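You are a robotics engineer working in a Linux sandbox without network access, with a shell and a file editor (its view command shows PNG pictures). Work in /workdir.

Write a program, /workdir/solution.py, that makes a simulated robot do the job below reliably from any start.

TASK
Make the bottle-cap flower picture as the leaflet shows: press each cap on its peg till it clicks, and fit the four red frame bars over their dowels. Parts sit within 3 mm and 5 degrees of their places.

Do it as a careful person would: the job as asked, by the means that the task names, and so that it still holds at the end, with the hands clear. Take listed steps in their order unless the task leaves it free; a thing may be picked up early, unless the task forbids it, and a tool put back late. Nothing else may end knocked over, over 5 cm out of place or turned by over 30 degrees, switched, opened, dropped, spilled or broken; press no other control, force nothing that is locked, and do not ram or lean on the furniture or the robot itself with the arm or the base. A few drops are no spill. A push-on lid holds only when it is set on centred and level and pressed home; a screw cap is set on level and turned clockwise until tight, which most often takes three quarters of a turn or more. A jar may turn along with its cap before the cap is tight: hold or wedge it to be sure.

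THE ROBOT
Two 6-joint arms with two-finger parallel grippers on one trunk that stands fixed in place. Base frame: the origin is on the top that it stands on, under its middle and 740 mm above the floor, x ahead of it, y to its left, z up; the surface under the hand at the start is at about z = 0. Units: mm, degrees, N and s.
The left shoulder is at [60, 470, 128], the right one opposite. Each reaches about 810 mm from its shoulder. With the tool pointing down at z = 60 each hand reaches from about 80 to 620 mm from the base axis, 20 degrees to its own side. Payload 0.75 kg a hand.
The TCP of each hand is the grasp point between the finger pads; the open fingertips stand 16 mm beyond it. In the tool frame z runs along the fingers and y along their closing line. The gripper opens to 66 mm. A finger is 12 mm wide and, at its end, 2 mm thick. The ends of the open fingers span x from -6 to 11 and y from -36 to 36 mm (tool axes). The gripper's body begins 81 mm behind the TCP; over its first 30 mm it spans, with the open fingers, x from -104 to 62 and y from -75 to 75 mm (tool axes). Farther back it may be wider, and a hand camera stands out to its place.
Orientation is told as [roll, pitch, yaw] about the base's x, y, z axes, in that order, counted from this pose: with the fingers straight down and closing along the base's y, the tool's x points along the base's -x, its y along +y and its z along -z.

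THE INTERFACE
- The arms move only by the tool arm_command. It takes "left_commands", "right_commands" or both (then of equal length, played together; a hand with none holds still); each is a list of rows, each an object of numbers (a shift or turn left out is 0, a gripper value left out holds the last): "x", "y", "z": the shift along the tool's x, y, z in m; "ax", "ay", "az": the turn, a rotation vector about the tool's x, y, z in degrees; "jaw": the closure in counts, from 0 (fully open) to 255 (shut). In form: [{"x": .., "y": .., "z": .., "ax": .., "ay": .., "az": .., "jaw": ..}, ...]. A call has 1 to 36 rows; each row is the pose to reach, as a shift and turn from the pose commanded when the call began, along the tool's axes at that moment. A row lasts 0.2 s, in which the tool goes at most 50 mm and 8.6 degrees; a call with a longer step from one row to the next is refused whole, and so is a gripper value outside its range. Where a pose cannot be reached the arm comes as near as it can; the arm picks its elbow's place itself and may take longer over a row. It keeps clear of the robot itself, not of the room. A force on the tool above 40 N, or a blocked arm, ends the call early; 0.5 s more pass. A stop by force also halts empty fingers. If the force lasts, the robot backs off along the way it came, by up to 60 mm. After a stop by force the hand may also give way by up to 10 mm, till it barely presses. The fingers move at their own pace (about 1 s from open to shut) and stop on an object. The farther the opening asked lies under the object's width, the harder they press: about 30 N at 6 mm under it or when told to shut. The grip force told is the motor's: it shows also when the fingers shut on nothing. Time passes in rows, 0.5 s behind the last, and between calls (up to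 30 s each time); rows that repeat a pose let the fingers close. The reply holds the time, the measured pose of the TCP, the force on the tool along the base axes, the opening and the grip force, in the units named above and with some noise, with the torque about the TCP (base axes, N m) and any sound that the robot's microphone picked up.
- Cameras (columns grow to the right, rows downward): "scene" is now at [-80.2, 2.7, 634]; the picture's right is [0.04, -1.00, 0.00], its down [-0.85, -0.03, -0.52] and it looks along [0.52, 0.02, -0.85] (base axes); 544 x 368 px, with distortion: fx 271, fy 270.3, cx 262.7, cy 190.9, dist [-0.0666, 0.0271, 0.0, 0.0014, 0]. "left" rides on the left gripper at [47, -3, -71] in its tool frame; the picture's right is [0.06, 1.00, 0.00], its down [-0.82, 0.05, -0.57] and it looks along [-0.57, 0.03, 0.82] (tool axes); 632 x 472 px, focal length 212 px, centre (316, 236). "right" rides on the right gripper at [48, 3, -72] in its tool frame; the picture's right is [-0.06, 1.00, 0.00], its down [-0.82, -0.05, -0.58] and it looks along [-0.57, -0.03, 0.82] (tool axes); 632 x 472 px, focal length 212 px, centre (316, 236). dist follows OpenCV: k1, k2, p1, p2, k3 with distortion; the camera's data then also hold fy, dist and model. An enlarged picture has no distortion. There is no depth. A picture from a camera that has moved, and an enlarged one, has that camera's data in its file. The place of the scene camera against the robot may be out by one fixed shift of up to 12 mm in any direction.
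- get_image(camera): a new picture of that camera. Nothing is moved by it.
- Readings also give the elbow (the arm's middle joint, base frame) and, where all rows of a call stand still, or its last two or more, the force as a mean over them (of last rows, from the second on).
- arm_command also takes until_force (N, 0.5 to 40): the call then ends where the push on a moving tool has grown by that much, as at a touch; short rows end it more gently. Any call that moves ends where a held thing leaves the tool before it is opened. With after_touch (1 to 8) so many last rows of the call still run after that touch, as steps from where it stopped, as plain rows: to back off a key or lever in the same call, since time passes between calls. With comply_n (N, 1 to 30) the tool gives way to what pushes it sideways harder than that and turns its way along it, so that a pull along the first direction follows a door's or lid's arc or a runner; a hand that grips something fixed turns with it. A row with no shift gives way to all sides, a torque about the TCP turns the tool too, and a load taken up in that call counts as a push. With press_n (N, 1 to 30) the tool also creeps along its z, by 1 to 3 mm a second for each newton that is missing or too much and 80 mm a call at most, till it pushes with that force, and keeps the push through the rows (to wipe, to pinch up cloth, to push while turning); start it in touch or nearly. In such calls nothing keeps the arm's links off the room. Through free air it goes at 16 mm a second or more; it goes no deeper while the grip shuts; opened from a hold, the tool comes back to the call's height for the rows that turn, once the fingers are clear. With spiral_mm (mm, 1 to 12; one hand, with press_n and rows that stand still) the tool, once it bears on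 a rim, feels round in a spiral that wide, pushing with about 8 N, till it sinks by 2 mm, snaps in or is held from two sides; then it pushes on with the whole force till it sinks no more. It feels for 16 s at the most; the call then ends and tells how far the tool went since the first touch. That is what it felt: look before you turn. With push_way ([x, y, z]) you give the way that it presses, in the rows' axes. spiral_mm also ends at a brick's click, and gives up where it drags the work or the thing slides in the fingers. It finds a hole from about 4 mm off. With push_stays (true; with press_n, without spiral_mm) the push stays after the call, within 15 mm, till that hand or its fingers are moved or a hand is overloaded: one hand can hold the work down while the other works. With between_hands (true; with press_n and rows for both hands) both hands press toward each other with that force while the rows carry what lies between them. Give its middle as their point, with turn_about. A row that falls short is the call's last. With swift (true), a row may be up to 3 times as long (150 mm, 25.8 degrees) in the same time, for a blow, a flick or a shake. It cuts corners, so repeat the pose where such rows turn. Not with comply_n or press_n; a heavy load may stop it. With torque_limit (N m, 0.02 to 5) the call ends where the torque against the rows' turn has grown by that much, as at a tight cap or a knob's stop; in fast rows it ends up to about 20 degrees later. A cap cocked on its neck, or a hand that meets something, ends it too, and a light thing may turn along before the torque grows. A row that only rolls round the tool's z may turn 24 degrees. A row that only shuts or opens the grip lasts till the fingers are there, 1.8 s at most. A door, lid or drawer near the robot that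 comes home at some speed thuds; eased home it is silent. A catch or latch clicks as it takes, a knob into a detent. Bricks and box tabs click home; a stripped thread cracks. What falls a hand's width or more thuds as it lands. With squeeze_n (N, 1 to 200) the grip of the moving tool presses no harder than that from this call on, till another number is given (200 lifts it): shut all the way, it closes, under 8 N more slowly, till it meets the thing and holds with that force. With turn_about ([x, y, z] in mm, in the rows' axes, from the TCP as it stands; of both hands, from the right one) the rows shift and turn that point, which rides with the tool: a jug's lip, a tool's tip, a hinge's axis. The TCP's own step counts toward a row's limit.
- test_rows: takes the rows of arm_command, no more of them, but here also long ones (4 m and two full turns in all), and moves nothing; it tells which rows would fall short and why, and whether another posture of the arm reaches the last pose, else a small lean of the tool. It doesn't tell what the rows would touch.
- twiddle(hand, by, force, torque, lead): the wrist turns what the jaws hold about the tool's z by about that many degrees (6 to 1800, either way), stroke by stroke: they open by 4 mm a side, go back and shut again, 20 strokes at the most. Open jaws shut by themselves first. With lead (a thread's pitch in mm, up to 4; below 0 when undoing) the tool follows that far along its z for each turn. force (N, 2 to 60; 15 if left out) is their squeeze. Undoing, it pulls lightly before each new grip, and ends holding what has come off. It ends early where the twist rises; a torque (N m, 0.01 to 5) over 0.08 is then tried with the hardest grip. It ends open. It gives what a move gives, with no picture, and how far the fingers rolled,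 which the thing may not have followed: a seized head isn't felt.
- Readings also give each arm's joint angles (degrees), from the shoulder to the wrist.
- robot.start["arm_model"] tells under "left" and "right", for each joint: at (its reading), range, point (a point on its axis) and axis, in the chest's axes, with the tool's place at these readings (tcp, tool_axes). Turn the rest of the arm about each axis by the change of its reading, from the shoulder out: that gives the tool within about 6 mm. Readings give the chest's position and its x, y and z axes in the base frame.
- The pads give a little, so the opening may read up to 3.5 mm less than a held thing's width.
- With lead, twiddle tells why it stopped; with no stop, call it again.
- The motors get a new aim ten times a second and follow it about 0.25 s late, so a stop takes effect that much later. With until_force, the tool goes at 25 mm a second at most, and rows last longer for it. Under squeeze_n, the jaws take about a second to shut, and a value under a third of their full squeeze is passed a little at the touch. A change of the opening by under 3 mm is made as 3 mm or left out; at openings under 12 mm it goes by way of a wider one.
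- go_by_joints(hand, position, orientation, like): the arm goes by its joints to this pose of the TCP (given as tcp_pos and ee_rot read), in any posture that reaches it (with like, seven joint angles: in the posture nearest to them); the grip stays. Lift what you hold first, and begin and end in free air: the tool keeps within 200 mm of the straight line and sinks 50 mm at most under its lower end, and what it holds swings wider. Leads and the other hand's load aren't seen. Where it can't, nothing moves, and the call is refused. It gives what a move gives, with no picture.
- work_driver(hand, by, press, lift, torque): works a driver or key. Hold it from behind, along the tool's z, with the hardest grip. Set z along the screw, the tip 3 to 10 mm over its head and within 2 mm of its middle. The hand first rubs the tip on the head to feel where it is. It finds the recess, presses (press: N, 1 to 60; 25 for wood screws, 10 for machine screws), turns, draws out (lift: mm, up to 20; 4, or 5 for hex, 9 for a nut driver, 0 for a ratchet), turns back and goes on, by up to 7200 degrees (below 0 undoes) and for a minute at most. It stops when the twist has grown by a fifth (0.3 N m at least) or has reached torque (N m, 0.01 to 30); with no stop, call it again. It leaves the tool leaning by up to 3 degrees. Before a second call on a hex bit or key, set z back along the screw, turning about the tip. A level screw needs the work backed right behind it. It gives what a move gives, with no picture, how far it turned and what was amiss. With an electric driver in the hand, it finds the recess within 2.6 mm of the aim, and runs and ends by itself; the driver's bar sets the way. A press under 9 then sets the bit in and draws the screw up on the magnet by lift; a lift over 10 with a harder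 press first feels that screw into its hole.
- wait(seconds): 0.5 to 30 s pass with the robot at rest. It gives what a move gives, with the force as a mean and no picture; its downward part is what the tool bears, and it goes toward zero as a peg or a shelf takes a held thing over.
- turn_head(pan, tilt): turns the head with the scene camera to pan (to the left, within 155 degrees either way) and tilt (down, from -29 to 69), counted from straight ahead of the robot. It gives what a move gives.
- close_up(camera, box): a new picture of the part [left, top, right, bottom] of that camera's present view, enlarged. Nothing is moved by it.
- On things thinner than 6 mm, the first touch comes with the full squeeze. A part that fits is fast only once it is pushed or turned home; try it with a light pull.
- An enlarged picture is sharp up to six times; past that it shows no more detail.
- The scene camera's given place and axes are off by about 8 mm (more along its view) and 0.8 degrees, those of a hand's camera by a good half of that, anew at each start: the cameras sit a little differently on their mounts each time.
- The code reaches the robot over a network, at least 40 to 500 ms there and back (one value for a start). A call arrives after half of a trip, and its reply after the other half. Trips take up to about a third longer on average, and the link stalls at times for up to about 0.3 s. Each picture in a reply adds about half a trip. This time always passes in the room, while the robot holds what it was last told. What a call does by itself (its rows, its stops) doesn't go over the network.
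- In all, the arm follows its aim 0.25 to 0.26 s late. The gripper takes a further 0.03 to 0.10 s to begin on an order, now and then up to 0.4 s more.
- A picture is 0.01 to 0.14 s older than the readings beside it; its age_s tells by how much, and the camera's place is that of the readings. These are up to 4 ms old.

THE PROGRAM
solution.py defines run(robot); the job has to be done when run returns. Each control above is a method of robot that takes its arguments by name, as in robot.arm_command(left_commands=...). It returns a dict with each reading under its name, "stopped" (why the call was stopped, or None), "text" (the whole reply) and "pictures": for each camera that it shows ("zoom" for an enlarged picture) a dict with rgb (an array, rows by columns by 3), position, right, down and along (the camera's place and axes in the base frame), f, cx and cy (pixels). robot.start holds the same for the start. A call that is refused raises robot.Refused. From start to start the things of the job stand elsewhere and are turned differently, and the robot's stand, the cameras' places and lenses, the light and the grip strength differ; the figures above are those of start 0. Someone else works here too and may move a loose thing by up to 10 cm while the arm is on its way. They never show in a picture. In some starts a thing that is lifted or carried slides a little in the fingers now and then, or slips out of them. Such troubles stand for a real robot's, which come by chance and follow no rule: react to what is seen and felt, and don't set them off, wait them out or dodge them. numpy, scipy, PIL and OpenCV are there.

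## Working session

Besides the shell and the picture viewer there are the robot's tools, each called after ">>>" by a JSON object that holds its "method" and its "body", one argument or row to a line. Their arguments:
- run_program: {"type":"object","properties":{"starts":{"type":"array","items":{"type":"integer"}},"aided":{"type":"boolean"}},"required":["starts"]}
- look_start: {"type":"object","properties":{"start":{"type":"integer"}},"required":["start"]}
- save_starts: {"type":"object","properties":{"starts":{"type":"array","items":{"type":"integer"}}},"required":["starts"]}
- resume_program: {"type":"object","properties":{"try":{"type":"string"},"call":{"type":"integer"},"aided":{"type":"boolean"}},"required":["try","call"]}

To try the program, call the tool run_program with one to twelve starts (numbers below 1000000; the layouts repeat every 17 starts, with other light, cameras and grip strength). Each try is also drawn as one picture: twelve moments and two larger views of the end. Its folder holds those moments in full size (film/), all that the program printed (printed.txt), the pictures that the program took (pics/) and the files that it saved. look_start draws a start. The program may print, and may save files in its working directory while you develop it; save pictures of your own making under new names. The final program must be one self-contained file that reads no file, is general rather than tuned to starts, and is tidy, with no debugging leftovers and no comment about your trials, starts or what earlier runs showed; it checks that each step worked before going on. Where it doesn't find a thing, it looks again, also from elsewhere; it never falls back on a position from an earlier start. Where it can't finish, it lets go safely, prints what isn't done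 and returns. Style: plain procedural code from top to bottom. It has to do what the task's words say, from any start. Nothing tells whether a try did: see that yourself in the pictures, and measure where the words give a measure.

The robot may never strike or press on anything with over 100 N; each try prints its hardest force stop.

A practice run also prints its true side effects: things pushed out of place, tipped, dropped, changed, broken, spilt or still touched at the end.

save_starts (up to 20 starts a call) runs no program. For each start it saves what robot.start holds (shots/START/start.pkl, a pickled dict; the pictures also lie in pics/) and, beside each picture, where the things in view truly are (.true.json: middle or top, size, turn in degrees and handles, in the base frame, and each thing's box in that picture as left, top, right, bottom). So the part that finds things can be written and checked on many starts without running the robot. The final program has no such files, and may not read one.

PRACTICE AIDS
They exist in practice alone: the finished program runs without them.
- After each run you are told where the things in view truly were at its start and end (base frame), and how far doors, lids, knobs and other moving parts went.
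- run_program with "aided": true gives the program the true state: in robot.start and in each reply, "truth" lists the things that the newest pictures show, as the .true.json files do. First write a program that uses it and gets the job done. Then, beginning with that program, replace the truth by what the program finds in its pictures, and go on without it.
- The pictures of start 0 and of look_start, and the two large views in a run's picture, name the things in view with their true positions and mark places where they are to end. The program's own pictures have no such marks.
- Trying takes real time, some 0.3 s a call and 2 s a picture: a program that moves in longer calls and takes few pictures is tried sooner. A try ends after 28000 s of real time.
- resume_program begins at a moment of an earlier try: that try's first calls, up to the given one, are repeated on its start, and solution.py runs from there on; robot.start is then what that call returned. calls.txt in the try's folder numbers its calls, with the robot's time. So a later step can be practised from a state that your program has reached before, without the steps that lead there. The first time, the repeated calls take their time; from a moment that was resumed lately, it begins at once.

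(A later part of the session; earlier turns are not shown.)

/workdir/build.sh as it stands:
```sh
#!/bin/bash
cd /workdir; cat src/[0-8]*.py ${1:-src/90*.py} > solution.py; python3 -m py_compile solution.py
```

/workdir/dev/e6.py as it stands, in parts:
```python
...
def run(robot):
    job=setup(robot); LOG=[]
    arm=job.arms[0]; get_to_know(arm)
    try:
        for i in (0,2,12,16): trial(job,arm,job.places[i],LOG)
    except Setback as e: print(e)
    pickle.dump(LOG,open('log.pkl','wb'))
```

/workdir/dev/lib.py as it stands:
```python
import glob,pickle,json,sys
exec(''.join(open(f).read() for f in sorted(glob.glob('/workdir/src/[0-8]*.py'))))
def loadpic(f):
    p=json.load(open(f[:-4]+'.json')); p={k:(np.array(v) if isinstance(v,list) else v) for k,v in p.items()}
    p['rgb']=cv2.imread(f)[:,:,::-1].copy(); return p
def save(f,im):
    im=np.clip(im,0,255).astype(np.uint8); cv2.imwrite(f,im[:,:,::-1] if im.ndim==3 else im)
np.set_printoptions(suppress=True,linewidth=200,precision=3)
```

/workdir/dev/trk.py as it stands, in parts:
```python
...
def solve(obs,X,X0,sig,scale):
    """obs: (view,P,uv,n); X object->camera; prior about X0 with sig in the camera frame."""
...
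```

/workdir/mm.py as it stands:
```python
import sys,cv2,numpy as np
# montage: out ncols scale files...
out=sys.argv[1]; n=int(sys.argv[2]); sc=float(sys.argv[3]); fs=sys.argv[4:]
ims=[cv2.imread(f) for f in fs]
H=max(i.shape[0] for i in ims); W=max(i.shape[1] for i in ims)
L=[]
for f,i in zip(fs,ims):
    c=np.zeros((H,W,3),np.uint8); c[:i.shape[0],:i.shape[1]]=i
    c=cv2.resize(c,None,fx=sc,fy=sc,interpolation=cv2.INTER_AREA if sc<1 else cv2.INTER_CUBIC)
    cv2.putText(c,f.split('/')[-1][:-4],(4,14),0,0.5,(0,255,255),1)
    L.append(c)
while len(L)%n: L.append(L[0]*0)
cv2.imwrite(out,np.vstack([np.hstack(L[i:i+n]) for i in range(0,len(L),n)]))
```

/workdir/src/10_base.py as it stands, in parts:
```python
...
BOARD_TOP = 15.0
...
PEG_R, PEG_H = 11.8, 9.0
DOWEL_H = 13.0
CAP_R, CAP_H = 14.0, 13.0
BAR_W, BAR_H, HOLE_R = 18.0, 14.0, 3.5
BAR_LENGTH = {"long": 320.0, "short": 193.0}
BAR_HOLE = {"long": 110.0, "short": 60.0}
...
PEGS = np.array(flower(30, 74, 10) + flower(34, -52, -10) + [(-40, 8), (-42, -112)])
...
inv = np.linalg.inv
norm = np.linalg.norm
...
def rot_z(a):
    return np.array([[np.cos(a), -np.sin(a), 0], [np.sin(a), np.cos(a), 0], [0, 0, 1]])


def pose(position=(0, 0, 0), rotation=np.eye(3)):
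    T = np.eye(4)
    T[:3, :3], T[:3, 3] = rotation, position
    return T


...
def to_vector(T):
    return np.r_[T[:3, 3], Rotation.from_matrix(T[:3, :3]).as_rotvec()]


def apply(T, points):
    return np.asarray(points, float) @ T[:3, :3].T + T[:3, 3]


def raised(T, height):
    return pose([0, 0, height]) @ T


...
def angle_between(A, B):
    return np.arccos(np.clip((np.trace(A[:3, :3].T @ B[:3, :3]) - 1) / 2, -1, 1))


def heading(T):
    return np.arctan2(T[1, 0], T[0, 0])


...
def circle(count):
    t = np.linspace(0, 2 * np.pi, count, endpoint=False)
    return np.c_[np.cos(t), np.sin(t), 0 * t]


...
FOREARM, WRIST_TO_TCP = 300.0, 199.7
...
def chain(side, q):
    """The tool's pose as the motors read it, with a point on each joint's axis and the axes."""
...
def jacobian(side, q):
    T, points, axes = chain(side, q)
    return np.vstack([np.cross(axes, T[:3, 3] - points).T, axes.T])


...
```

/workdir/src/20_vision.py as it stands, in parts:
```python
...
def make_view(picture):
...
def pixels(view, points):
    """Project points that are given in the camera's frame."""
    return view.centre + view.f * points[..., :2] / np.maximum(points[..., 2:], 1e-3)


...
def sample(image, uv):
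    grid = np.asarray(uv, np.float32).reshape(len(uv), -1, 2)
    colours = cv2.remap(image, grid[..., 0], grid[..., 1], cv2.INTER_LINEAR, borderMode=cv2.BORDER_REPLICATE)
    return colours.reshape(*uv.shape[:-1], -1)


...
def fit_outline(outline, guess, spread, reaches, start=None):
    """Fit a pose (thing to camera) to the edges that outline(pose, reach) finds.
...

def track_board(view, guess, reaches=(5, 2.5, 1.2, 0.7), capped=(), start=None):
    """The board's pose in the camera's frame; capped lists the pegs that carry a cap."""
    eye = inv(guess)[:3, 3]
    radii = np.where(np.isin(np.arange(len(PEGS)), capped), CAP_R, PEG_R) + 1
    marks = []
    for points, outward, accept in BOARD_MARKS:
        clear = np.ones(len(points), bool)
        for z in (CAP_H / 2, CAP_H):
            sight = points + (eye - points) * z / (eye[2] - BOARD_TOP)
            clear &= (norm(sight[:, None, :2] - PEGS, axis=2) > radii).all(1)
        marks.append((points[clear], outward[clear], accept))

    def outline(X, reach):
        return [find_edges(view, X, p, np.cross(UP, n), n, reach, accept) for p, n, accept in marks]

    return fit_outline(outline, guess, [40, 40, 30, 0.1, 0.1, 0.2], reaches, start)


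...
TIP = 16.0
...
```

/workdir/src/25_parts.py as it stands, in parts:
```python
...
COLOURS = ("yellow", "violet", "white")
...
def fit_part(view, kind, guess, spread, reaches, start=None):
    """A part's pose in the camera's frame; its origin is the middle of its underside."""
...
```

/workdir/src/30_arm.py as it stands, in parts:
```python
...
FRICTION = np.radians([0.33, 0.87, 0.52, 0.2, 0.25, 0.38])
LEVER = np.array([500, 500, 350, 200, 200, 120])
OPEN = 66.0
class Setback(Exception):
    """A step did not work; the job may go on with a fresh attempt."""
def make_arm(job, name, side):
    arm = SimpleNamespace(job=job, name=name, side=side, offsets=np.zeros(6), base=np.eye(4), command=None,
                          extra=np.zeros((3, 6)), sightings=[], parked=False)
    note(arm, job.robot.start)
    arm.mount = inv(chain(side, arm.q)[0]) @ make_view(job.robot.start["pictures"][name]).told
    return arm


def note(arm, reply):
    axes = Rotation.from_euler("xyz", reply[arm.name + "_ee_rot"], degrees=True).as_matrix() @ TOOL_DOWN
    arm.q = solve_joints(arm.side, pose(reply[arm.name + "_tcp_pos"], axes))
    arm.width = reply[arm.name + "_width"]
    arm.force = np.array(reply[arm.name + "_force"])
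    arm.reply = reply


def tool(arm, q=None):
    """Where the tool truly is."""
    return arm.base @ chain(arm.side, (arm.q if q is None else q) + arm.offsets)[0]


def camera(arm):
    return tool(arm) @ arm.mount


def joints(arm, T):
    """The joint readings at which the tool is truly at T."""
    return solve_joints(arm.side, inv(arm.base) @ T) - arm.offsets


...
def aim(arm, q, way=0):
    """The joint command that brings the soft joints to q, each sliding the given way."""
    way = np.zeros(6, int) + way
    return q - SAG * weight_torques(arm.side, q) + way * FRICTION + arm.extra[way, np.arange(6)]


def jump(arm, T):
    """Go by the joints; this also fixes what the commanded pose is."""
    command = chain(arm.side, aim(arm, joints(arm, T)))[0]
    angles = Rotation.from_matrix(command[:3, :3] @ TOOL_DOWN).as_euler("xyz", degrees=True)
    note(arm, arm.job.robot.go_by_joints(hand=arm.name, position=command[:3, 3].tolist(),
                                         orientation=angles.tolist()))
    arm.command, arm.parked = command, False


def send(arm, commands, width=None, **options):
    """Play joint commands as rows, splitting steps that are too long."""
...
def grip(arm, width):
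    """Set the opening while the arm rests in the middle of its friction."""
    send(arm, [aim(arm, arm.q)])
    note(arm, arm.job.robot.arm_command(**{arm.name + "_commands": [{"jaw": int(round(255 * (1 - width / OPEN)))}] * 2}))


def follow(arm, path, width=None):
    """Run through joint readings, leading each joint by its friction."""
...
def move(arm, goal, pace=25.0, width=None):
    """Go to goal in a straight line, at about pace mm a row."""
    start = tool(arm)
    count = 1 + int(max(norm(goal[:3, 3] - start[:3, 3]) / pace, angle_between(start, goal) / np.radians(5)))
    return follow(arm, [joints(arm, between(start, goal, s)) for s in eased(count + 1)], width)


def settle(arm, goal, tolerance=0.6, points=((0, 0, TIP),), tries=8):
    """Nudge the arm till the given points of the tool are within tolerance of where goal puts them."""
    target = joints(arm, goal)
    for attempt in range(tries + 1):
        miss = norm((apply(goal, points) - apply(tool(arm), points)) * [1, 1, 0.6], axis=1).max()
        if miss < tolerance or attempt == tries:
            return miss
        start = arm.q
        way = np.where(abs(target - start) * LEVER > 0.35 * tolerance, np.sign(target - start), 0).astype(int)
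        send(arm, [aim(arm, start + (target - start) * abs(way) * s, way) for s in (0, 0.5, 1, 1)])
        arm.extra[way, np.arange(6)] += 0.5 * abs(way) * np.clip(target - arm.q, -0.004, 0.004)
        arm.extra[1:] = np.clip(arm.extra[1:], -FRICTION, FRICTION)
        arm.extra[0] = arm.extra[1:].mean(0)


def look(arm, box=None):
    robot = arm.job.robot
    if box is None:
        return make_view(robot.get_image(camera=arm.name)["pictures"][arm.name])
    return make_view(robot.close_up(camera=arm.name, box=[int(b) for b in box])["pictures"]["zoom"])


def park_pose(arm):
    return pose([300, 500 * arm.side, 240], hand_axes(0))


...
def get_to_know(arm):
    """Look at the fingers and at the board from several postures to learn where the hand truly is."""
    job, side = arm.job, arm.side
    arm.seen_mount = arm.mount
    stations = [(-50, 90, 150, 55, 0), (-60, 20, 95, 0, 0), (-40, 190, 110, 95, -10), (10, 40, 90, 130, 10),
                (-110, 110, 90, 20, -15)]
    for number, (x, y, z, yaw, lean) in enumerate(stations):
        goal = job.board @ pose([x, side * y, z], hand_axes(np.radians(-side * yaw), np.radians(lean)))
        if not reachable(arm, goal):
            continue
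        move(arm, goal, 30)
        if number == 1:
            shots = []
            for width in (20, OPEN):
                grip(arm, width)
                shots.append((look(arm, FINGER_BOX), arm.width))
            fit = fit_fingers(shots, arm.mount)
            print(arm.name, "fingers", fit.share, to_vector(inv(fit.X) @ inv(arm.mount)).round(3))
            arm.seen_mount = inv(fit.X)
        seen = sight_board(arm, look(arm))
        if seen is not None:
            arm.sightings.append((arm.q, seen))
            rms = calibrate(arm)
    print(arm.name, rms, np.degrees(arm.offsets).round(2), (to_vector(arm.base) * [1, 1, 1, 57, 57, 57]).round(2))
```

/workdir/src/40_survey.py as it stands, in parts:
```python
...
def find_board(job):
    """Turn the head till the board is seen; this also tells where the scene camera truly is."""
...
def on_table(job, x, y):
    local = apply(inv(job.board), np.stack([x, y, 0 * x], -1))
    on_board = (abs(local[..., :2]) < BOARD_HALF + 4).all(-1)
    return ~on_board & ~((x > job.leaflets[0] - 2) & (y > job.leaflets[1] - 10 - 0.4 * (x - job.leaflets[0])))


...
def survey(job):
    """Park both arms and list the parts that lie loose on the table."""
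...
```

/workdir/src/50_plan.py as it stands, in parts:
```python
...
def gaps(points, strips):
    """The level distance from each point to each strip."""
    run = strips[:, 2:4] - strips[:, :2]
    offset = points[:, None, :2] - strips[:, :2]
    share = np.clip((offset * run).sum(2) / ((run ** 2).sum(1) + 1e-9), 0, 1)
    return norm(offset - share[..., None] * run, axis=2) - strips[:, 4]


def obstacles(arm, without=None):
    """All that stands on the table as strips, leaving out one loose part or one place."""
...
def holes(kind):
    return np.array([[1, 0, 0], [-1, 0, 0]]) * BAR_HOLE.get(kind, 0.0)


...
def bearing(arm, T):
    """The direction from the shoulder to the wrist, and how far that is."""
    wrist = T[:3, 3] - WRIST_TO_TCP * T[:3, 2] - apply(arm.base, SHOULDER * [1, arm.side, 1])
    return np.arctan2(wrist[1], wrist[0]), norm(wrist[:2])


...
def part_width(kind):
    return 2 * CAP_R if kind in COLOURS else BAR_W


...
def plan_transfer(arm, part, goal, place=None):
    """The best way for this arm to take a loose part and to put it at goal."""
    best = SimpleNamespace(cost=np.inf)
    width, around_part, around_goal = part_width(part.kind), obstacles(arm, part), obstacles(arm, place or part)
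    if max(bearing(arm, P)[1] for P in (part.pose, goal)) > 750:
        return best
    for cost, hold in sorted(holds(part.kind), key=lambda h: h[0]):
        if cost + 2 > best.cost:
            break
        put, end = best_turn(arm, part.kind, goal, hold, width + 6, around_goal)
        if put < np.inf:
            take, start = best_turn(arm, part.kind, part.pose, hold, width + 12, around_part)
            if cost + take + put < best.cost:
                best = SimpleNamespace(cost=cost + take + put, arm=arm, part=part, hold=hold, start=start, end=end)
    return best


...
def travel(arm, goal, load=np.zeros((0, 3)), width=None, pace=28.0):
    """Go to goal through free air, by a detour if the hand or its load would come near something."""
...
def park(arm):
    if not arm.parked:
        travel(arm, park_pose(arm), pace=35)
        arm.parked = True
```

```bash
cd /workdir; head -50 runs/010_start0/printed.txt | cut -c1-330; python3 - <<'E'
import glob,subprocess
fs=sorted(glob.glob('runs/010_start0/pics/*.png'))
fs=[f for f in fs if int(f.split('/')[-1][:3])>28]
print(len(fs))
subprocess.run(['python3','mm.py','v/a.png','4','0.6']+[fs[i] for i in (1,3,4,6,15,17,18,20,22,24,25,27)])
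E
```

```text
18 [ 208. -212.] 509
left fingers 0.6927083333333334 [ 0.704 -0.292  1.66  -0.     0.003  0.   ]
left 0.4342140174524983 [-0.   -0.05 -0.24  2.25 -0.85  0.96] [ 6.09 -1.95 -1.63  0.09 -0.01  0.68]
yellow cost 4.6 [510.16 285.25  -0.    -0.     0.   -92.52] [  3.     0.    19.     0.   180.01   0.  ]
seen [1.] [-1.07  0.34 -0.    0.   -0.   -0.  ]
miss 0.62 width 26.7 29.9
gripped [0.67] [ 0.36 -0.53 -0.7   0.31  0.05  0.  ]
lifted [0.67] [ 0.05  0.13 -0.33  0.28  0.03  0.  ]
hover [0.76] [ 0.19  0.1  -0.8   0.18  0.01 -0.  ]
board 0.48 297 [ 0.4   0.05 -0.19  0.03 -0.02 -0.04]
settle 0.3516248032854889
8.5 [[-0.1, 0.2, 8.2]] [-3.8  5.5  0. ] 26.7 []
6.5 [[1.0, 0.1, 6.6]] [ 0.9 -1.6  2.9] 26.7 []
4.5 [[0.7, -0.0, 5.6]] [-0.5 -1.3  1.5] 26.7 []
2.5 [[-0.1, 0.2, 2.0]] [-1.6  3.6  0.4] 26.7 []
0.5 [[0.5, 0.3, 1.0]] [ 1.3 -3.6 -2.3] 26.7 []
F4 [[0.7, 0.1, 0.7]] [-0.1  1.9  6.7] 26.7 []
F8 [[0.7, -0.0, 0.6]] [-1.  -0.2  9.9] 26.7 []
F12 [[0.0, -0.3, -0.3]] [ 0.1  1.1 12.5] 26.7 ['heard: snap']
F16 [[-0.3, -0.3, -0.4]] [-1.5  3.3 15.8] 26.7 []
F20 [[-0.4, -0.3, -0.5]] [-2.6  3.4 18.4] 26.7 []
F25 [[-0.6, -0.3, -0.6]] [-1.9  2.5 24. ] 26.7 []
: 0.0
right_joint angles: [-7.1, -22.1, 0.0, 109.9, -0.1, 92.2, -7.1]
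right_elbow: [3.0, -463.0, 427.9]
left joints allow a turn about the tool's z of: [170.0, -170.0]
chest position: [0.0, 0.3, 128.1]
chest axes: [[1.0, 0.0, 0.0003], [0.0, 1.0, 0.0], [-0.0003, 0.0, 1.0]]
head pan, tilt: [0.0, 55.0]
open [[-1.0, -0.2, -0.6]] [-2.6  1.7 -0.4] 33.7 []
released [0.61] [ 1.67  0.17 -0.7   0.06 -0.03  0.  ]
violet cost 2.2 [226.46 265.46  -0.    -0.     0.   -51.94] [  3.     0.    19.     0.   180.01   0.  ]
seen [0.93] [-0.11  0.48 -0.    0.   -0.    0.  ]
miss 0.25 width 27.0 29.7
gripped [0.78] [ 0.64  0.18 -1.38  0.06  0.1   0.  ]
lifted [0.79] [ 0.59 -0.06 -1.13  0.2   0.02 -0.  ]
hover [0.81] [ 0.54  0.05 -1.29  0.08  0.   -0.  ]
board 0.65 302 [ 0.57  0.54 -0.74  0.15 -0.08 -0.04]
settle 1.0144911692725336
8.5 [[0.5, -0.7, 9.8]] [ 0.8 -0.9  1.2] 27.0 []
6.5 [[-0.4, -0.1, 6.6]] [-1.4  1.8  2.3] 27.0 []
4.5 [[-0.1, -0.2, 4.8]] [-0.9 -0.7  1.3] 27.0 []
2.5 [[-0.4, 0.1, 2.0]] [-1.2  2.   1.6] 27.0 []
0.5 [[0.5, 0.3, 0.9]] [-1.1  2.5  2.6] 27.0 []
F4 [[0.7, 0.3, 0.6]] [ 3.2 -4.1  8.5] 27.0 []
F8 [[0.6, -0.0, 0.6]] [-1.8  3.5  9. ] 27.0 []
F12 [[0.1, 0.1, -0.6]] [ 1.1 -1.8 13.7] 27.0 ['heard: snap']
F16 [[0.2, -0.0, -0.5]] [-1.6  1.3 16.8] 27.0 []
F20 [[0.1, -0.0, -0.5]] [-4.3  4.1 19.2] 27.0 []
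F25 [[0.1, 0.1, -0.5]] [ 0.7  0.  23.6] 27.0 []
29
```

View /workdir/v/a.png

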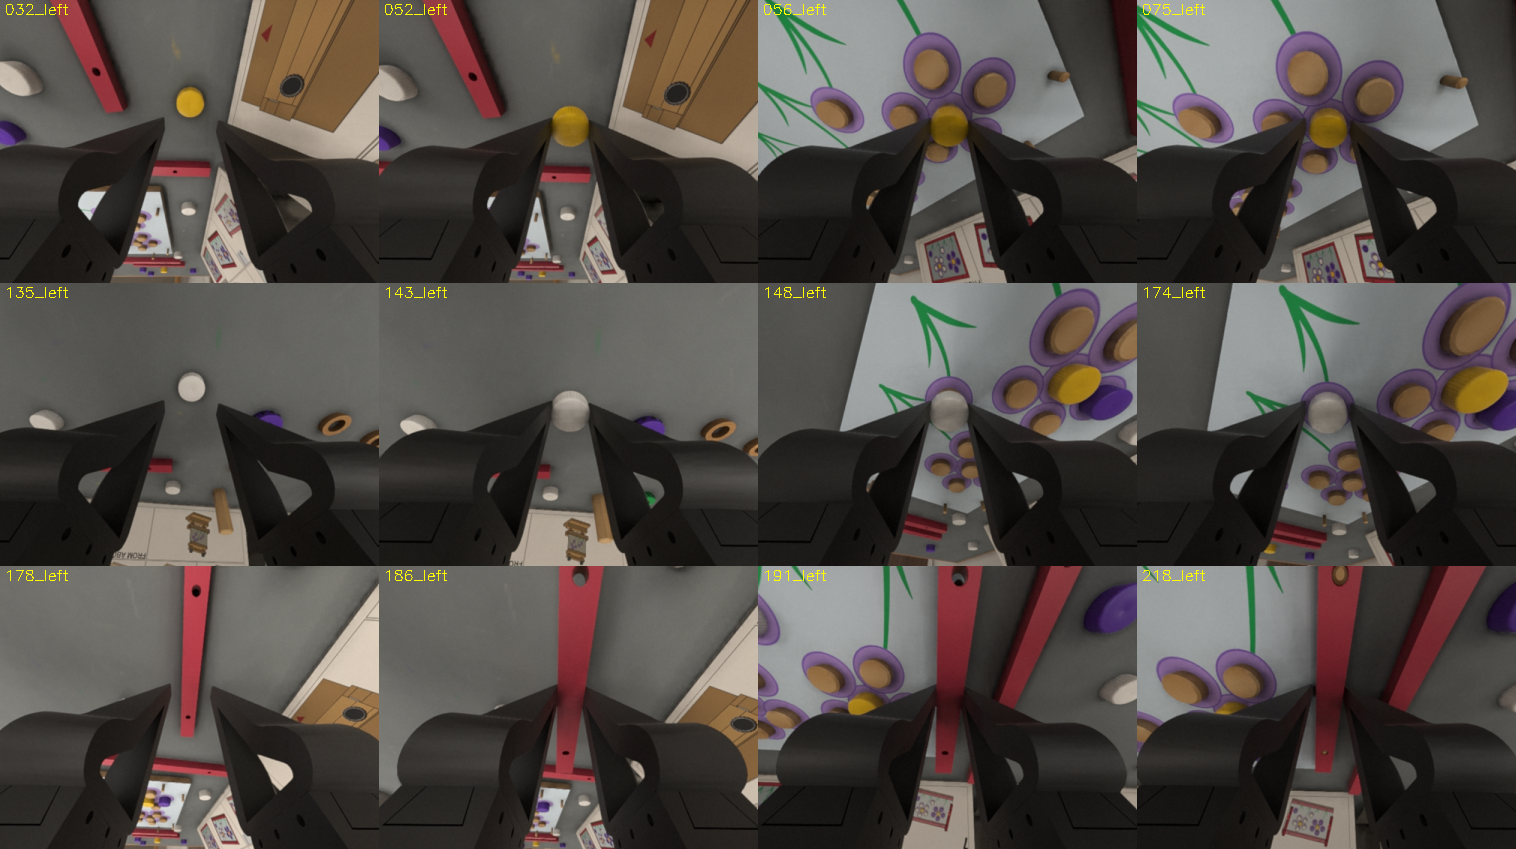

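```bash
cd /workdir; python3 - <<'E'
s=open('src/30_arm.py').read()
i=s.index("def settle("); j=s.index("def look(")
s=s[:i]+'''def settle(arm, goal, tolerance=0.6, points=((0, 0, TIP),), slack=1.3):
    """Nudge the arm till the given points of the tool are level with where goal puts them.

    Their height may be off by slack.  The last millimetres are left to the wrist, which is finer.
    """
    for attempt in range(9):
        now, start = tool(arm), arm.q
        error = apply(goal, points) - apply(now, points)
        miss = norm(error[:, :2], axis=1).max()
        if (miss < tolerance and abs(error[:, 2]).max() < slack) or attempt == 8:
            return miss
        step = joints(arm, goal) - start
        if miss < 2 and abs(error[:, 2]).max() < slack and angle_between(now, goal) < 0.015:
            axes = chain(arm.side, start + arm.offsets)[2][3:] @ arm.base[:3, :3].T
            wrist = now[:3, 3] - WRIST_TO_TCP * now[:3, 2]
            J = np.vstack([np.cross(axes, p - wrist)[:, :2].T for p in apply(now, points)])
            step = np.r_[0, 0, 0, np.linalg.solve(J.T @ J + 15 ** 2 * np.eye(3), J.T @ error[:, :2].ravel())]
        way = np.where(abs(step) * LEVER > 0.35 * tolerance, np.sign(step), 0).astype(int)
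        send(arm, [aim(arm, start + step * abs(way) * s, way) for s in (0, 0.5, 1, 1)])
        arm.extra[way, np.arange(6)] += 0.4 * abs(way) * np.clip(start + step - arm.q, -0.004, 0.004)
        arm.extra[1:] = np.clip(arm.extra[1:], -FRICTION, FRICTION)
        arm.extra[0] = arm.extra[1:].mean(0)


def push(arm, goal, newtons):
    """Press straight down with about that force while the tool stays over goal."""
    q = joints(arm, goal)
    send(arm, [aim(arm, q, [0, 1, 0, 0, 0, 0]) - GIVE * newtons * jacobian(arm.side, q)[2] / 1000] * 4)


'''+s[j:]
s=s.replace("LEVER = np","GIVE = np.radians([0.19, 0.19, 0.2, 0.75, 0.75, 1.8])\nLEVER = np")
s=s.replace("""    note(arm, arm.job.robot.go_by_joints(hand=arm.name, position=command[:3, 3].tolist(),
                                         orientation=angles.tolist()))
""","""    note(arm, arm.job.robot.go_by_joints(hand=arm.name, position=command[:3, 3].tolist(), orientation=angles.tolist(),
                                         like=list(arm.reply[arm.name + "_joint angles"])))
""")
s=s.replace("""    arm.reply = reply
""","""    arm.reply = reply
    arm.heard += " ".join(line for line in reply["text"].splitlines() if line.startswith("heard"))
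""")
s=s.replace("sightings=[], parked=False)","sightings=[], parked=False, heard=\"\", load=None)")
s=s.replace("""            print(arm.name, "fingers", fit.share, to_vector(inv(fit.X) @ inv(arm.mount)).round(3))""","""            trace(arm.name, "fingers", fit.share, V(inv(fit.X) @ inv(arm.mount)))  #dbg""")
s=s.replace("""    print(arm.name, rms, np.degrees(arm.offsets).round(2), (to_vector(arm.base) * [1, 1, 1, 57, 57, 57]).round(2))""","""    trace(arm.name, len(arm.sightings), rms, np.degrees(arm.offsets), V(arm.base))  #dbg""")
open('src/30_arm.py','w').write(s)
E
cat > src/15_debug.py <<'E'
import pickle, time  #dbg
LOG, TRACE, ROBOT = [], [], []  #dbg
def V(T): return to_vector(T) * [1, 1, 1, 57.3, 57.3, 57.3]  #dbg
def trace(*a):  #dbg
    TRACE.append(f"[{ROBOT[0].calls}] " + " ".join(str(np.round(x, 2).tolist()).replace(", ", " ") if isinstance(x, (float, np.ndarray, np.floating)) else str(x) for x in a))  #dbg
class Counted:  #dbg
    def __init__(s, r): s.r, s.calls, s.start, s.Refused = r, 0, r.start, r.Refused; ROBOT.append(s)  #dbg
    def __getattr__(s, n):  #dbg
        def f(*a, **k):  #dbg
            s.calls += 1  #dbg
            return getattr(s.r, n)(*a, **k)  #dbg
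        return f  #dbg
def dump():  #dbg
    open("trace.txt", "w").write("\n".join(TRACE) + "\n"); pickle.dump(LOG, open("log.pkl", "wb"))  #dbg
E
cat > src/60_handle.py <<'E'
# ---------------------------------------------------------------- taking, fitting and putting down

CARRY_HEIGHT = 42.0
NUDGES = (0, 0, 1.2, -1.2, 2.4, -2.4)


def outline_points(kind):
    """Points round a part's underside, for keeping it clear of things."""
    if kind in COLOURS:
        return CAP_R * circle(8)
    return np.array([(x * BAR_LENGTH[kind] / 2, y * BAR_W / 2, 0) for x in np.linspace(-1, 1, 11) for y in (1, -1)])


def locate(arm, kind, guess, within):
    """Where the hand's camera sees a loose part that should lie at guess."""
    view, eye = look(arm), camera(arm)
    spread = [within, within, 0.01, 1e-4, 1e-4, 1e-4 if kind in COLOURS else within / 200]
    reaches = [r for r in (16, 8, 4, 2, 1) if r <= within]
    fit = fit_part(view, kind, inv(eye) @ guess, spread, reaches)
    trace("locate", kind, fit.shares, V(inv(guess) @ eye @ fit.X))  #dbg
    LOG.append(("locate", ROBOT[0].calls, kind, eye, guess, eye @ fit.X))  #dbg
    if fit.share < 0.6 or fit.shares[1:].max(initial=0 if len(fit.shares) > 1 else 1) < 0.5:
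        raise Setback(f"the {kind} part is not where it lay")
    return eye @ fit.X


def take(plan):
    """Pick a part up and lift it."""
    arm, kind, hold = plan.arm, plan.part.kind, plan.hold
    width, at = part_width(kind), plan.start
    for other in arm.job.arms:
        if other is not arm:
            park(other)
    back = min(0, 40 - BAR_HOLE.get(kind, 0) - hold[0, 3])
    travel(arm, raised(at, 50) @ pose([back, 0, 0]) @ hold, width=width + 12)
    at = locate(arm, kind, at, 16)
    if back:
        move(arm, raised(at, 35) @ hold, 12)
    move(arm, raised(at, 16) @ hold, 12)
    settle(arm, raised(at, 16) @ hold, 1.0, slack=2)
    again = locate(arm, kind, at, 4)
    at = again if kind in COLOURS else again @ pose([(inv(again) @ at)[0, 3], 0, 0])
    move(arm, at @ hold, 4)
    miss = settle(arm, at @ hold, 0.6, apply(inv(hold), holes(kind)), slack=1.0)
    held = inv(tool(arm)) @ at
    trace("take", kind, arm.name, "miss", miss, V(hold @ held))  #dbg
    if abs((hold @ held)[2, 3]) > 3:
        raise Setback(f"the fingers could not get down round the {kind} part")
    grip(arm, 0)
    trace("width", arm.width)  #dbg
    if abs(arm.width - width + 1.2) > 2.6:
        raise Setback(f"the fingers did not close on the {kind} part")
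    held = inv(tool(arm)) @ at
    held[1, 3] = 0
    arm.load = SimpleNamespace(kind=kind, held=held, source=at)
    arm.job.parts = [p for p in arm.job.parts if p is not plan.part]
    move(arm, raised(at, CARRY_HEIGHT) @ inv(held), 10)


def carry(arm, end):
    """Bring the load over end."""
    load = arm.load
    travel(arm, raised(end, CARRY_HEIGHT - end[2, 3]) @ inv(load.held), apply(load.held, outline_points(load.kind)), pace=22)


def look_at_load(arm, view):
    """Note how the load now sits in the fingers."""
    load = arm.load
    spread = [2, 1, 0.1, 0.002, 0.002, 1e-4] if load.kind in COLOURS else [0.5, 1, 0.5, 0.005, 0.05, 0.03]
    fit = fit_part(view, load.kind, inv(arm.mount) @ load.held, spread, (4, 2, 1))
    trace("load", fit.shares, V(inv(load.held) @ arm.mount @ fit.X))  #dbg
    LOG.append(("load", ROBOT[0].calls, load.kind, arm.mount, load.held, tool(arm), arm.job.board, list(arm.job.capped)))  #dbg
    if fit.share > 0.45:
        load.held = arm.mount @ fit.X


def look_at_board(arm, view):
    """The board's pose as this view shows it."""
    job, eye = arm.job, camera(arm)
    fit = track_board(view, inv(eye) @ job.board, (4, 2, 1, 0.7), job.capped, [4, 4, 1, 0.003, 0.003, 0.01])
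    trace("board", fit.share, fit.hits, V(inv(job.board) @ eye @ fit.X))  #dbg
    if fit.share < 0.2 or fit.hits < 60:
        raise Setback("the board is not where it was")
    return eye @ fit.X


def height_over(arm, end):
    """How high the load's underside is over end."""
    return (inv(end) @ tool(arm) @ arm.load.held)[2, 3]


def lower(arm, end, top):
    """Let the load down on end in small steps; tell whether it got past the height top."""
    held = arm.load.held
    for height in np.r_[top - 1, top - 3, np.arange(top - 6, 0, -4), 0]:
        follow(arm, [joints(arm, raised(end, height) @ inv(held))] * 2)
        trace("  lower", height, apply(inv(end) @ tool(arm) @ held, holes(arm.load.kind)[0]), arm.force)  #dbg
        if height_over(arm, end) > height + 2.5:
            push(arm, raised(end, height) @ inv(held), 4)
            trace("  push", apply(inv(end) @ tool(arm) @ held, holes(arm.load.kind)[0]), arm.force)  #dbg
            if height_over(arm, end) > max(height + 2.5, top - 4):
                return False
    return True


def let_go(arm):
    """Open the fingers a little and draw them off upward."""
    grip(arm, part_width(arm.load.kind) + 8)
    arm.load, start = None, tool(arm)
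    move(arm, raised(start, 14), 4)
    move(arm, raised(start, CARRY_HEIGHT + 8 - start[2, 3] + TIP), 12)


def put_down(arm, end):
    """Set the load down on the table at end."""
    load = arm.load
    carry(arm, end)
    move(arm, raised(end, 6) @ inv(load.held), 8)
    move(arm, end @ inv(load.held), 3)
    push(arm, end @ inv(load.held), 2)
    at = tool(arm) @ load.held
    trace("put down", V(inv(end) @ at))  #dbg
    arm.job.parts.append(SimpleNamespace(kind=load.kind, pose=pose([*at[:2, 3], 0], rot_z(heading(at)))))
    let_go(arm)


def press_home(arm, end):
    """Press harder and harder; tell whether the cap clicked."""
    for newtons in (8, 12, 15, 19, 23, 27):
        push(arm, raised(end, height_over(arm, end) - 0.5) @ inv(arm.load.held), newtons)
        trace("  press", newtons, apply(inv(end) @ tool(arm) @ arm.load.held, [0, 0, 0]), arm.force, arm.heard)  #dbg
        if "snap" in arm.heard or "click" in arm.heard:
            return True
    return False


def fit_load(arm, place, end):
    """Put the load on its peg or dowels and let go."""
    job, load = arm.job, arm.load
    seat, top = inv(job.board) @ end, PEG_H if place.kind in COLOURS else DOWEL_H
    carry(arm, end)
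    for nudge in NUDGES:
        move(arm, raised(end, top + 5) @ inv(load.held), 5)
        settle(arm, raised(end, top + 5) @ inv(load.held), 1.5, slack=2.5)
        view = look(arm)
        look_at_load(arm, view)
        end = look_at_board(arm, view) @ seat @ pose([nudge, 0, 0])
        miss = settle(arm, raised(end, top + 2) @ inv(load.held), 0.35, apply(load.held, holes(load.kind)))
        trace("settled", miss, height_over(arm, end))  #dbg
        arm.heard = ""
        if not lower(arm, end, top):
            continue
        if place.kind in COLOURS:
            home = press_home(arm, end)
        else:
            push(arm, end @ inv(load.held), 10)
            trace("  bar", height_over(arm, end), arm.force, arm.heard)  #dbg
            home = height_over(arm, end) < 3
        if home:
            mark(job, place, True)
            return let_go(arm)
    raise Setback(f"the {place.kind} part would not go on")


def mark(job, place, filled):
    place.filled = filled
    job.capped = [p.peg for p in job.places if p.filled and p.kind in COLOURS]


E
cat > src/90_job.py <<'E'
# ---------------------------------------------------------------- the job


def leaflet_places():
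    """The places on the board, in the leaflet's order."""
    caps = [("yellow", (0, 6)), ("violet", range(1, 6)), ("white", range(7, 12)), ("white", (12,)), ("violet", (13,))]
    places = [(kind, peg, pose([*PEGS[peg], BOARD_TOP])) for kind, pegs in caps for peg in pegs]
    places += [("long", None, pose([x, 0, BOARD_TOP], rot_z(np.pi / 2))) for x in (106, -106)]
    places += [("short", None, pose([0, y, BOARD_TOP])) for y in (151, -151)]
    return [SimpleNamespace(kind=kind, peg=peg, seat=seat, filled=False) for kind, peg, seat in places]


def free_spots(arm, kind, without=None):
    """Poses on the table with room round them for such a part."""
    job, strips = arm.job, obstacles(arm, without)
    x, y = np.mgrid[90:job.leaflets[0] - 40:15, -480:481:15].reshape(2, -1)
    spots = np.c_[x, y][on_table(job, x, y)]
    for offset in outline_points(kind):
        spots = spots[(gaps(spots + offset[:2], strips).min(1) > 16) & (spots[:, 0] + offset[0] < job.leaflets[0] - 20)]
    return [pose([*spot, 0]) for spot in spots]


def plan_relay(job, place, parts):
    """The first leg of a way by which a part, set down in between, can get to its place."""
    best, seat = SimpleNamespace(cost=np.inf), job.board @ place.seat
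    spots = free_spots(job.arms[0], place.kind)
    spots.sort(key=lambda P: max(bearing(arm, P)[1] for arm in job.arms) + 3 * max(150 - norm(P[:2, 3]), 0))
    for spot in spots[:60:6]:
        stand_in = SimpleNamespace(kind=place.kind, pose=spot)
        onward = min(plan_transfer(arm, stand_in, seat, place).cost for arm in job.arms)
        if onward + 2 < best.cost:
            plan = cheapest(job, parts, spot)
            plan.cost += onward
            best = plan if plan.cost < best.cost else best
        if best.cost < 9:
            break
    return best


def cheapest(job, parts, goal, place=None):
    return min((plan_transfer(arm, part, goal, place) for part in parts for arm in job.arms), key=lambda p: p.cost)


def fill(job, place):
    """Bring a part to its place, by way of the table if no hand can do it in one go."""
    for leg in range(3):
        parts = [part for part in job.parts if part.kind == place.kind]
        if not parts:
            raise Setback(f"no loose {place.kind} part is in sight")
        plan = cheapest(job, parts, job.board @ place.seat, place)
        relay = plan_relay(job, place, parts) if plan.cost > 10 and leg == 0 or plan.cost == np.inf else plan
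        trace("PLAN", place.kind, place.peg, plan.cost, relay.cost)  #dbg
        if min(plan.cost, relay.cost) == np.inf:
            break
        if plan.cost <= relay.cost + 3:
            trace(" direct", plan.arm.name, V(plan.start), V(plan.hold), V(plan.end))  #dbg
            take(plan)
            return fit_load(plan.arm, place, plan.end)
        trace(" relay", relay.arm.name, V(relay.start), V(relay.hold), V(relay.end))  #dbg
        take(relay)
        put_down(relay.arm, relay.end)
    raise Setback(f"no {place.kind} part is within reach")


def recover(job):
    """Get the hands free and clear, and look the table over afresh."""
    for arm in job.arms:
        if arm.parked:
            continue
        move(arm, raised(tool(arm), max(CARRY_HEIGHT + TIP + 10 - tool(arm)[2, 3], 5)), 8)
        jump(arm, tool(arm))
        if arm.load is not None and arm.width > 10:
            put_down(arm, arm.load.source)
        arm.load = None
        grip(arm, 40)
    survey(job)


def run(robot):
    robot = Counted(robot)  #dbg
    try:  #dbg
        work(robot)  #dbg
    finally:  #dbg
        dump()  #dbg
def work(robot):  #dbg
    job = SimpleNamespace(robot=robot, capped=[], leaflets=None, places=leaflet_places())
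    job.arms = [make_arm(job, "left", 1), make_arm(job, "right", -1)]
    for arm in job.arms:
        jump(arm, park_pose(arm))
        arm.parked = True
    if not find_board(job):
        print("Not done: the board was not found.")
        return
    survey(job)
    for arm in job.arms:
        get_to_know(arm)
        park(arm)
    for place in job.places:
        for attempt in range(4):
            try:
                fill(job, place)
                break
            except Setback as trouble:
                trace("SETBACK", trouble)  #dbg
                print(ROBOT[0].calls, trouble)  #dbg
                recover(job)
    survey(job)
    print("unfilled", [(p.kind, p.peg) for p in job.places if not p.filled])
E
python3 - <<'E'
s=open('/workdir/src/20_vision.py').read()
s=s.replace("def track_board(view, guess, reaches=(5, 2.5, 1.2, 0.7), capped=(), start=None):","def track_board(view, guess, reaches=(5, 2.5, 1.2, 0.7), capped=(), spread=(40, 40, 30, 0.1, 0.1, 0.2)):")
s=s.replace("fit_outline(outline, guess, [40, 40, 30, 0.1, 0.1, 0.2], reaches, start)","fit_outline(outline, guess, spread, reaches)")
open('/workdir/src/20_vision.py','w').write(s)
s=open('/workdir/src/50_plan.py').read()
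s=s.replace("hold, width + 6, around_goal","hold, width + 8, around_goal")
open('/workdir/src/50_plan.py','w').write(s)
E
./build.sh
```

```text
(no output)
```

>>> {"method": "run_program", "body": {
  "starts": [0]
}}

```text
start 0: the program ran to its end; ended at 1224 s after 828 calls; force stops 0; side effects: none; picture: runs/011_start0/film.png
truly, at the start (base frame, mm): long frame bar middle [376.0, 196.0, 7.0], turned -1.0 degrees; long frame bar middle [320.0, -280.0, 7.0], turned -1.0 degrees; short frame bar middle [417.0, 378.0, 7.0], turned 97.0 degrees; short frame bar middle [400.0, -327.0, 7.0], turned -3.0 degrees; yellow bottle cap middle [407.0, -430.0, 7.0], turned -97.0 degrees; yellow bottle cap middle [506.0, 290.0, 7.0], turned -109.0 degrees; violet bottle cap middle [318.0, -427.0, 7.0], turned -2.0 degrees; violet bottle cap middle [222.0, 270.0, 7.0], turned 40.0 degrees; violet bottle cap middle [285.0, 250.0, 7.0], turned -93.0 degrees; violet bottle cap middle [340.0, -499.0, 7.0], turned -58.0 degrees; violet bottle cap middle [117.0, -327.0, 7.0], turned 17.0 degrees; white bottle cap middle [475.0, -222.0, 7.0], turned -1.0 degrees; white bottle cap middle [625.0, -354.0, 7.0], turned 30.0 degrees; white bottle cap middle [344.0, 310.0, 7.0], turned -132.0 degrees; white bottle cap middle [474.0, 479.0, 7.0], turned -78.0 degrees; white bottle cap middle [506.0, 77.0, 7.0], turned 180.0 degrees
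truly, at the end (base frame, mm): long frame bar middle [238.0, -15.0, 22.0], turned -90.0 degrees; long frame bar middle [450.0, -15.0, 22.0], turned 90.0 degrees; short frame bar middle [344.0, 136.0, 22.0], turned 180.0 degrees; short frame bar middle [344.0, -166.0, 22.0], turned 0.0 degrees; yellow bottle cap middle [378.0, -67.0, 22.0], turned -21.0 degrees; yellow bottle cap middle [374.0, 59.0, 22.0], turned -86.0 degrees; violet bottle cap middle [302.0, -127.0, 22.0], turned 47.0 degrees; violet bottle cap middle [222.0, 270.0, 7.0], turned 40.0 degrees; violet bottle cap middle [340.0, 76.0, 22.0], turned -69.0 degrees; violet bottle cap middle [340.0, -499.0, 7.0], turned -58.0 degrees; violet bottle cap middle [117.0, -327.0, 7.0], turned 17.0 degrees; white bottle cap middle [415.0, -74.0, 22.0], turned 17.0 degrees; white bottle cap middle [383.0, -105.0, 22.0], turned 94.0 degrees; white bottle cap middle [344.0, 310.0, 7.0], turned -132.0 degrees; white bottle cap middle [352.0, -40.0, 22.0], turned -139.0 degrees; white bottle cap middle [344.0, -84.0, 22.0], turned -161.0 degrees
114 the violet part is not where it lay
127 the violet part is not where it lay
139 the violet part is not where it lay
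152 the violet part is not where it lay
162 the violet part is not where it lay
177 the violet part is not where it lay
190 the violet part is not where it lay
200 the violet part is not where it lay
212 the violet part is not where it lay
226 the violet part is not where it lay
238 the violet part is not where it lay
250 the violet part is not where it lay
290 the violet part is not where it lay
302 the violet part is not where it lay
315 the violet part is not where it lay
328 the violet part is not where it lay
426 the white part is not where it lay
475 the white part is not where it lay
488 the white part is not where it lay
502 the white part is not where it lay
516 the white part is not where it lay
528 the white part is not where it lay
578 the violet part is not where it lay
591 the violet part is not where it lay
604 the violet part is not where it lay
721 the short part is not where it lay
731 the short part is not where it lay
unfilled [('violet', 1), ('violet', 2), ('violet', 3), ('violet', 5), ('white', 11)]
```

```bash
cd /workdir; grep -E "locate|SETBACK" runs/011_start0/trace.txt | cut -c1-110 | awk 'NR<=22'; ls runs/011_start0/pics | wc -l; ls runs/011_start0/pics/*.png | sed -n 20,40p | xargs -n1 basename | tr '\n' ' '; sed -n 108,120p runs/011_start0/calls.txt | cut -c1-150
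```

```text
[44] locate yellow [1.0] [-1.26 -0.44 -0.0 0.0 -0.0 -0.0]
[51] locate yellow [0.68] [-0.13 -0.0 -0.0 0.0 0.0 -0.0]
[74] locate yellow [1.0] [-0.3 -0.74 -0.0 -0.0 -0.0 -0.0]
[78] locate yellow [0.83] [-0.15 -0.19 -0.0 -0.0 -0.0 0.0]
[111] locate violet [0.79] [-0.9 0.21 -0.0 0.0 -0.0 0.0]
[114] locate violet [0.54] [0.2 -0.1 -0.0 -0.0 -0.0 -0.0]
[114] SETBACK the violet part is not where it lay
[124] locate violet [0.78] [-0.56 0.28 -0.0 0.0 -0.0 -0.0]
[127] locate violet [0.53] [0.13 -0.31 -0.0 -0.0 -0.0 -0.0]
[127] SETBACK the violet part is not where it lay
[137] locate violet [0.72] [-0.74 -0.0 -0.0 0.0 -0.0 0.0]
[139] locate violet [0.54] [0.36 -0.06 -0.0 -0.0 -0.0 -0.0]
[139] SETBACK the violet part is not where it lay
[149] locate violet [0.75] [-0.29 -0.36 -0.0 0.0 -0.0 0.0]
[152] locate violet [0.57] [-0.01 0.12 -0.0 -0.0 -0.0 -0.0]
[152] SETBACK the violet part is not where it lay
[162] locate violet [0.58] [-0.62 0.09 -0.0 -0.0 -0.0 -0.0]
[162] SETBACK the violet part is not where it lay
[172] locate violet [0.68] [-0.57 0.11 -0.0 0.0 -0.0 -0.0]
[177] locate violet [0.53] [0.11 -0.33 -0.0 0.0 0.0 -0.0]
[177] SETBACK the violet part is not where it lay
[187] locate violet [0.64] [-0.19 0.07 -0.0 -0.0 -0.0 -0.0]
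394
045_right.png 047_right.png 050_right.png 054_left.png 062_left.png 074_left.png 091_right.png 096_right.png 114_right.png 135_left.png 138_left.png 145_zoom.png 146_zoom.png 147_zoom.png 149_left.png 152_left.png 159_zoom.png 160_zoom.png 161_zoom.png 164_left.png 166_left.png 108 176.3 s arm_command
109 181.6 s arm_command
110 185.1 s arm_command
111 185.2 s get_image
112 187.1 s arm_command
113 188.5 s arm_command
114 188.7 s get_image
115 190.9 s arm_command
116 191.8 s go_by_joints
117 192.7 s arm_command
118 193.8 s arm_command
119 197.1 s arm_command
120 197.3 s close_up
```

```bash
cd /workdir; cat >> dev/lib.py <<'E'
def picmap(run):
    calls=[int(l.split()[0]) for l in open(run+'/calls.txt') if l.split() and l.split()[0].isdigit() and ('get_image' in l or 'close_up' in l)]
    files=sorted((f for f in glob.glob(run+'/pics/*.png') if not f.split('/')[-1].startswith('000')),key=lambda f:int(f.split('/')[-1].split('_')[0]))
    return dict(zip(calls,files))
def crop(view,X,fit=None,half=45,scale=3,gain=1.0):
    c=pixels(view,X[:3,3]); x0,y0=int(c[0]-half),int(c[1]-half)
    M=np.float32([[scale,0,-x0*scale],[0,scale,-y0*scale]])
    im=np.ascontiguousarray(np.clip(cv2.warpAffine(view.image,M,(2*half*scale,2*half*scale))*gain,0,255).astype(np.uint8))
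    if fit is not None:
        for e in fit.found:
            for u in e.uv: cv2.circle(im,(int(round((u[0]-x0)*scale)),int(round((u[1]-y0)*scale))),1,(0,255,0),-1)
    return im
def sheet(f,ims,n):
    ims=ims+[0*ims[0]]*(-len(ims)%n); save(f,np.vstack([np.hstack(ims[i:i+n]) for i in range(0,len(ims),n)]))
E
cat > dev/c1.py <<'E'
exec(open('/workdir/dev/lib.py').read())
run='runs/011_start0'; PM=picmap(run); L=pickle.load(open(run+'/log.pkl','rb')); ims=[]
for r in L:
    if r[0]=='locate' and r[1] in (51,111,114,162,426,475,578,591,721,731):
        _,n,kind,eye,guess,at=r; v=make_view(loadpic(PM[n]))
        f=fit_part(v,kind,inv(eye)@at,[4,4,.01,1e-4,1e-4,1e-4],(2,1))
        ims.append(crop(v,f.X,f,50,3,1.5)); c=pixels(v,apply(f.X,[[0,0,13],[20,0,0]])); print(n,kind,f.shares,sample(v.image,c).round())
sheet('v/a.png',ims,5)
E
python3 dev/c1.py
```

```text
51 yellow [0.653] [[160. 123.  31.]
 [165. 128.  35.]]
111 violet [0.694] [[ 67.  38. 109.]
 [ 61.  54.  68.]]
114 violet [0.528] [[ 67.  39. 105.]
 [ 70.  52.  96.]]
162 violet [0.569] [[ 77.  46. 123.]
 [ 73.  56.  98.]]
426 white [0.528] [[160. 151. 140.]
 [168. 159. 147.]]
475 white [0.5] [[160. 151. 140.]
 [163. 154. 143.]]
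578 violet [0.569] [[59. 33. 99.]
 [56. 38. 84.]]
591 violet [0.569] [[ 63.  37. 104.]
 [ 56.  38.  83.]]
721 short [1.    0.25  0.417] [[151.  53.  61.]
 [148.  53.  60.]]
731 short [1.    0.    0.458] [[148.  52.  60.]
 [147.  53.  60.]]
```

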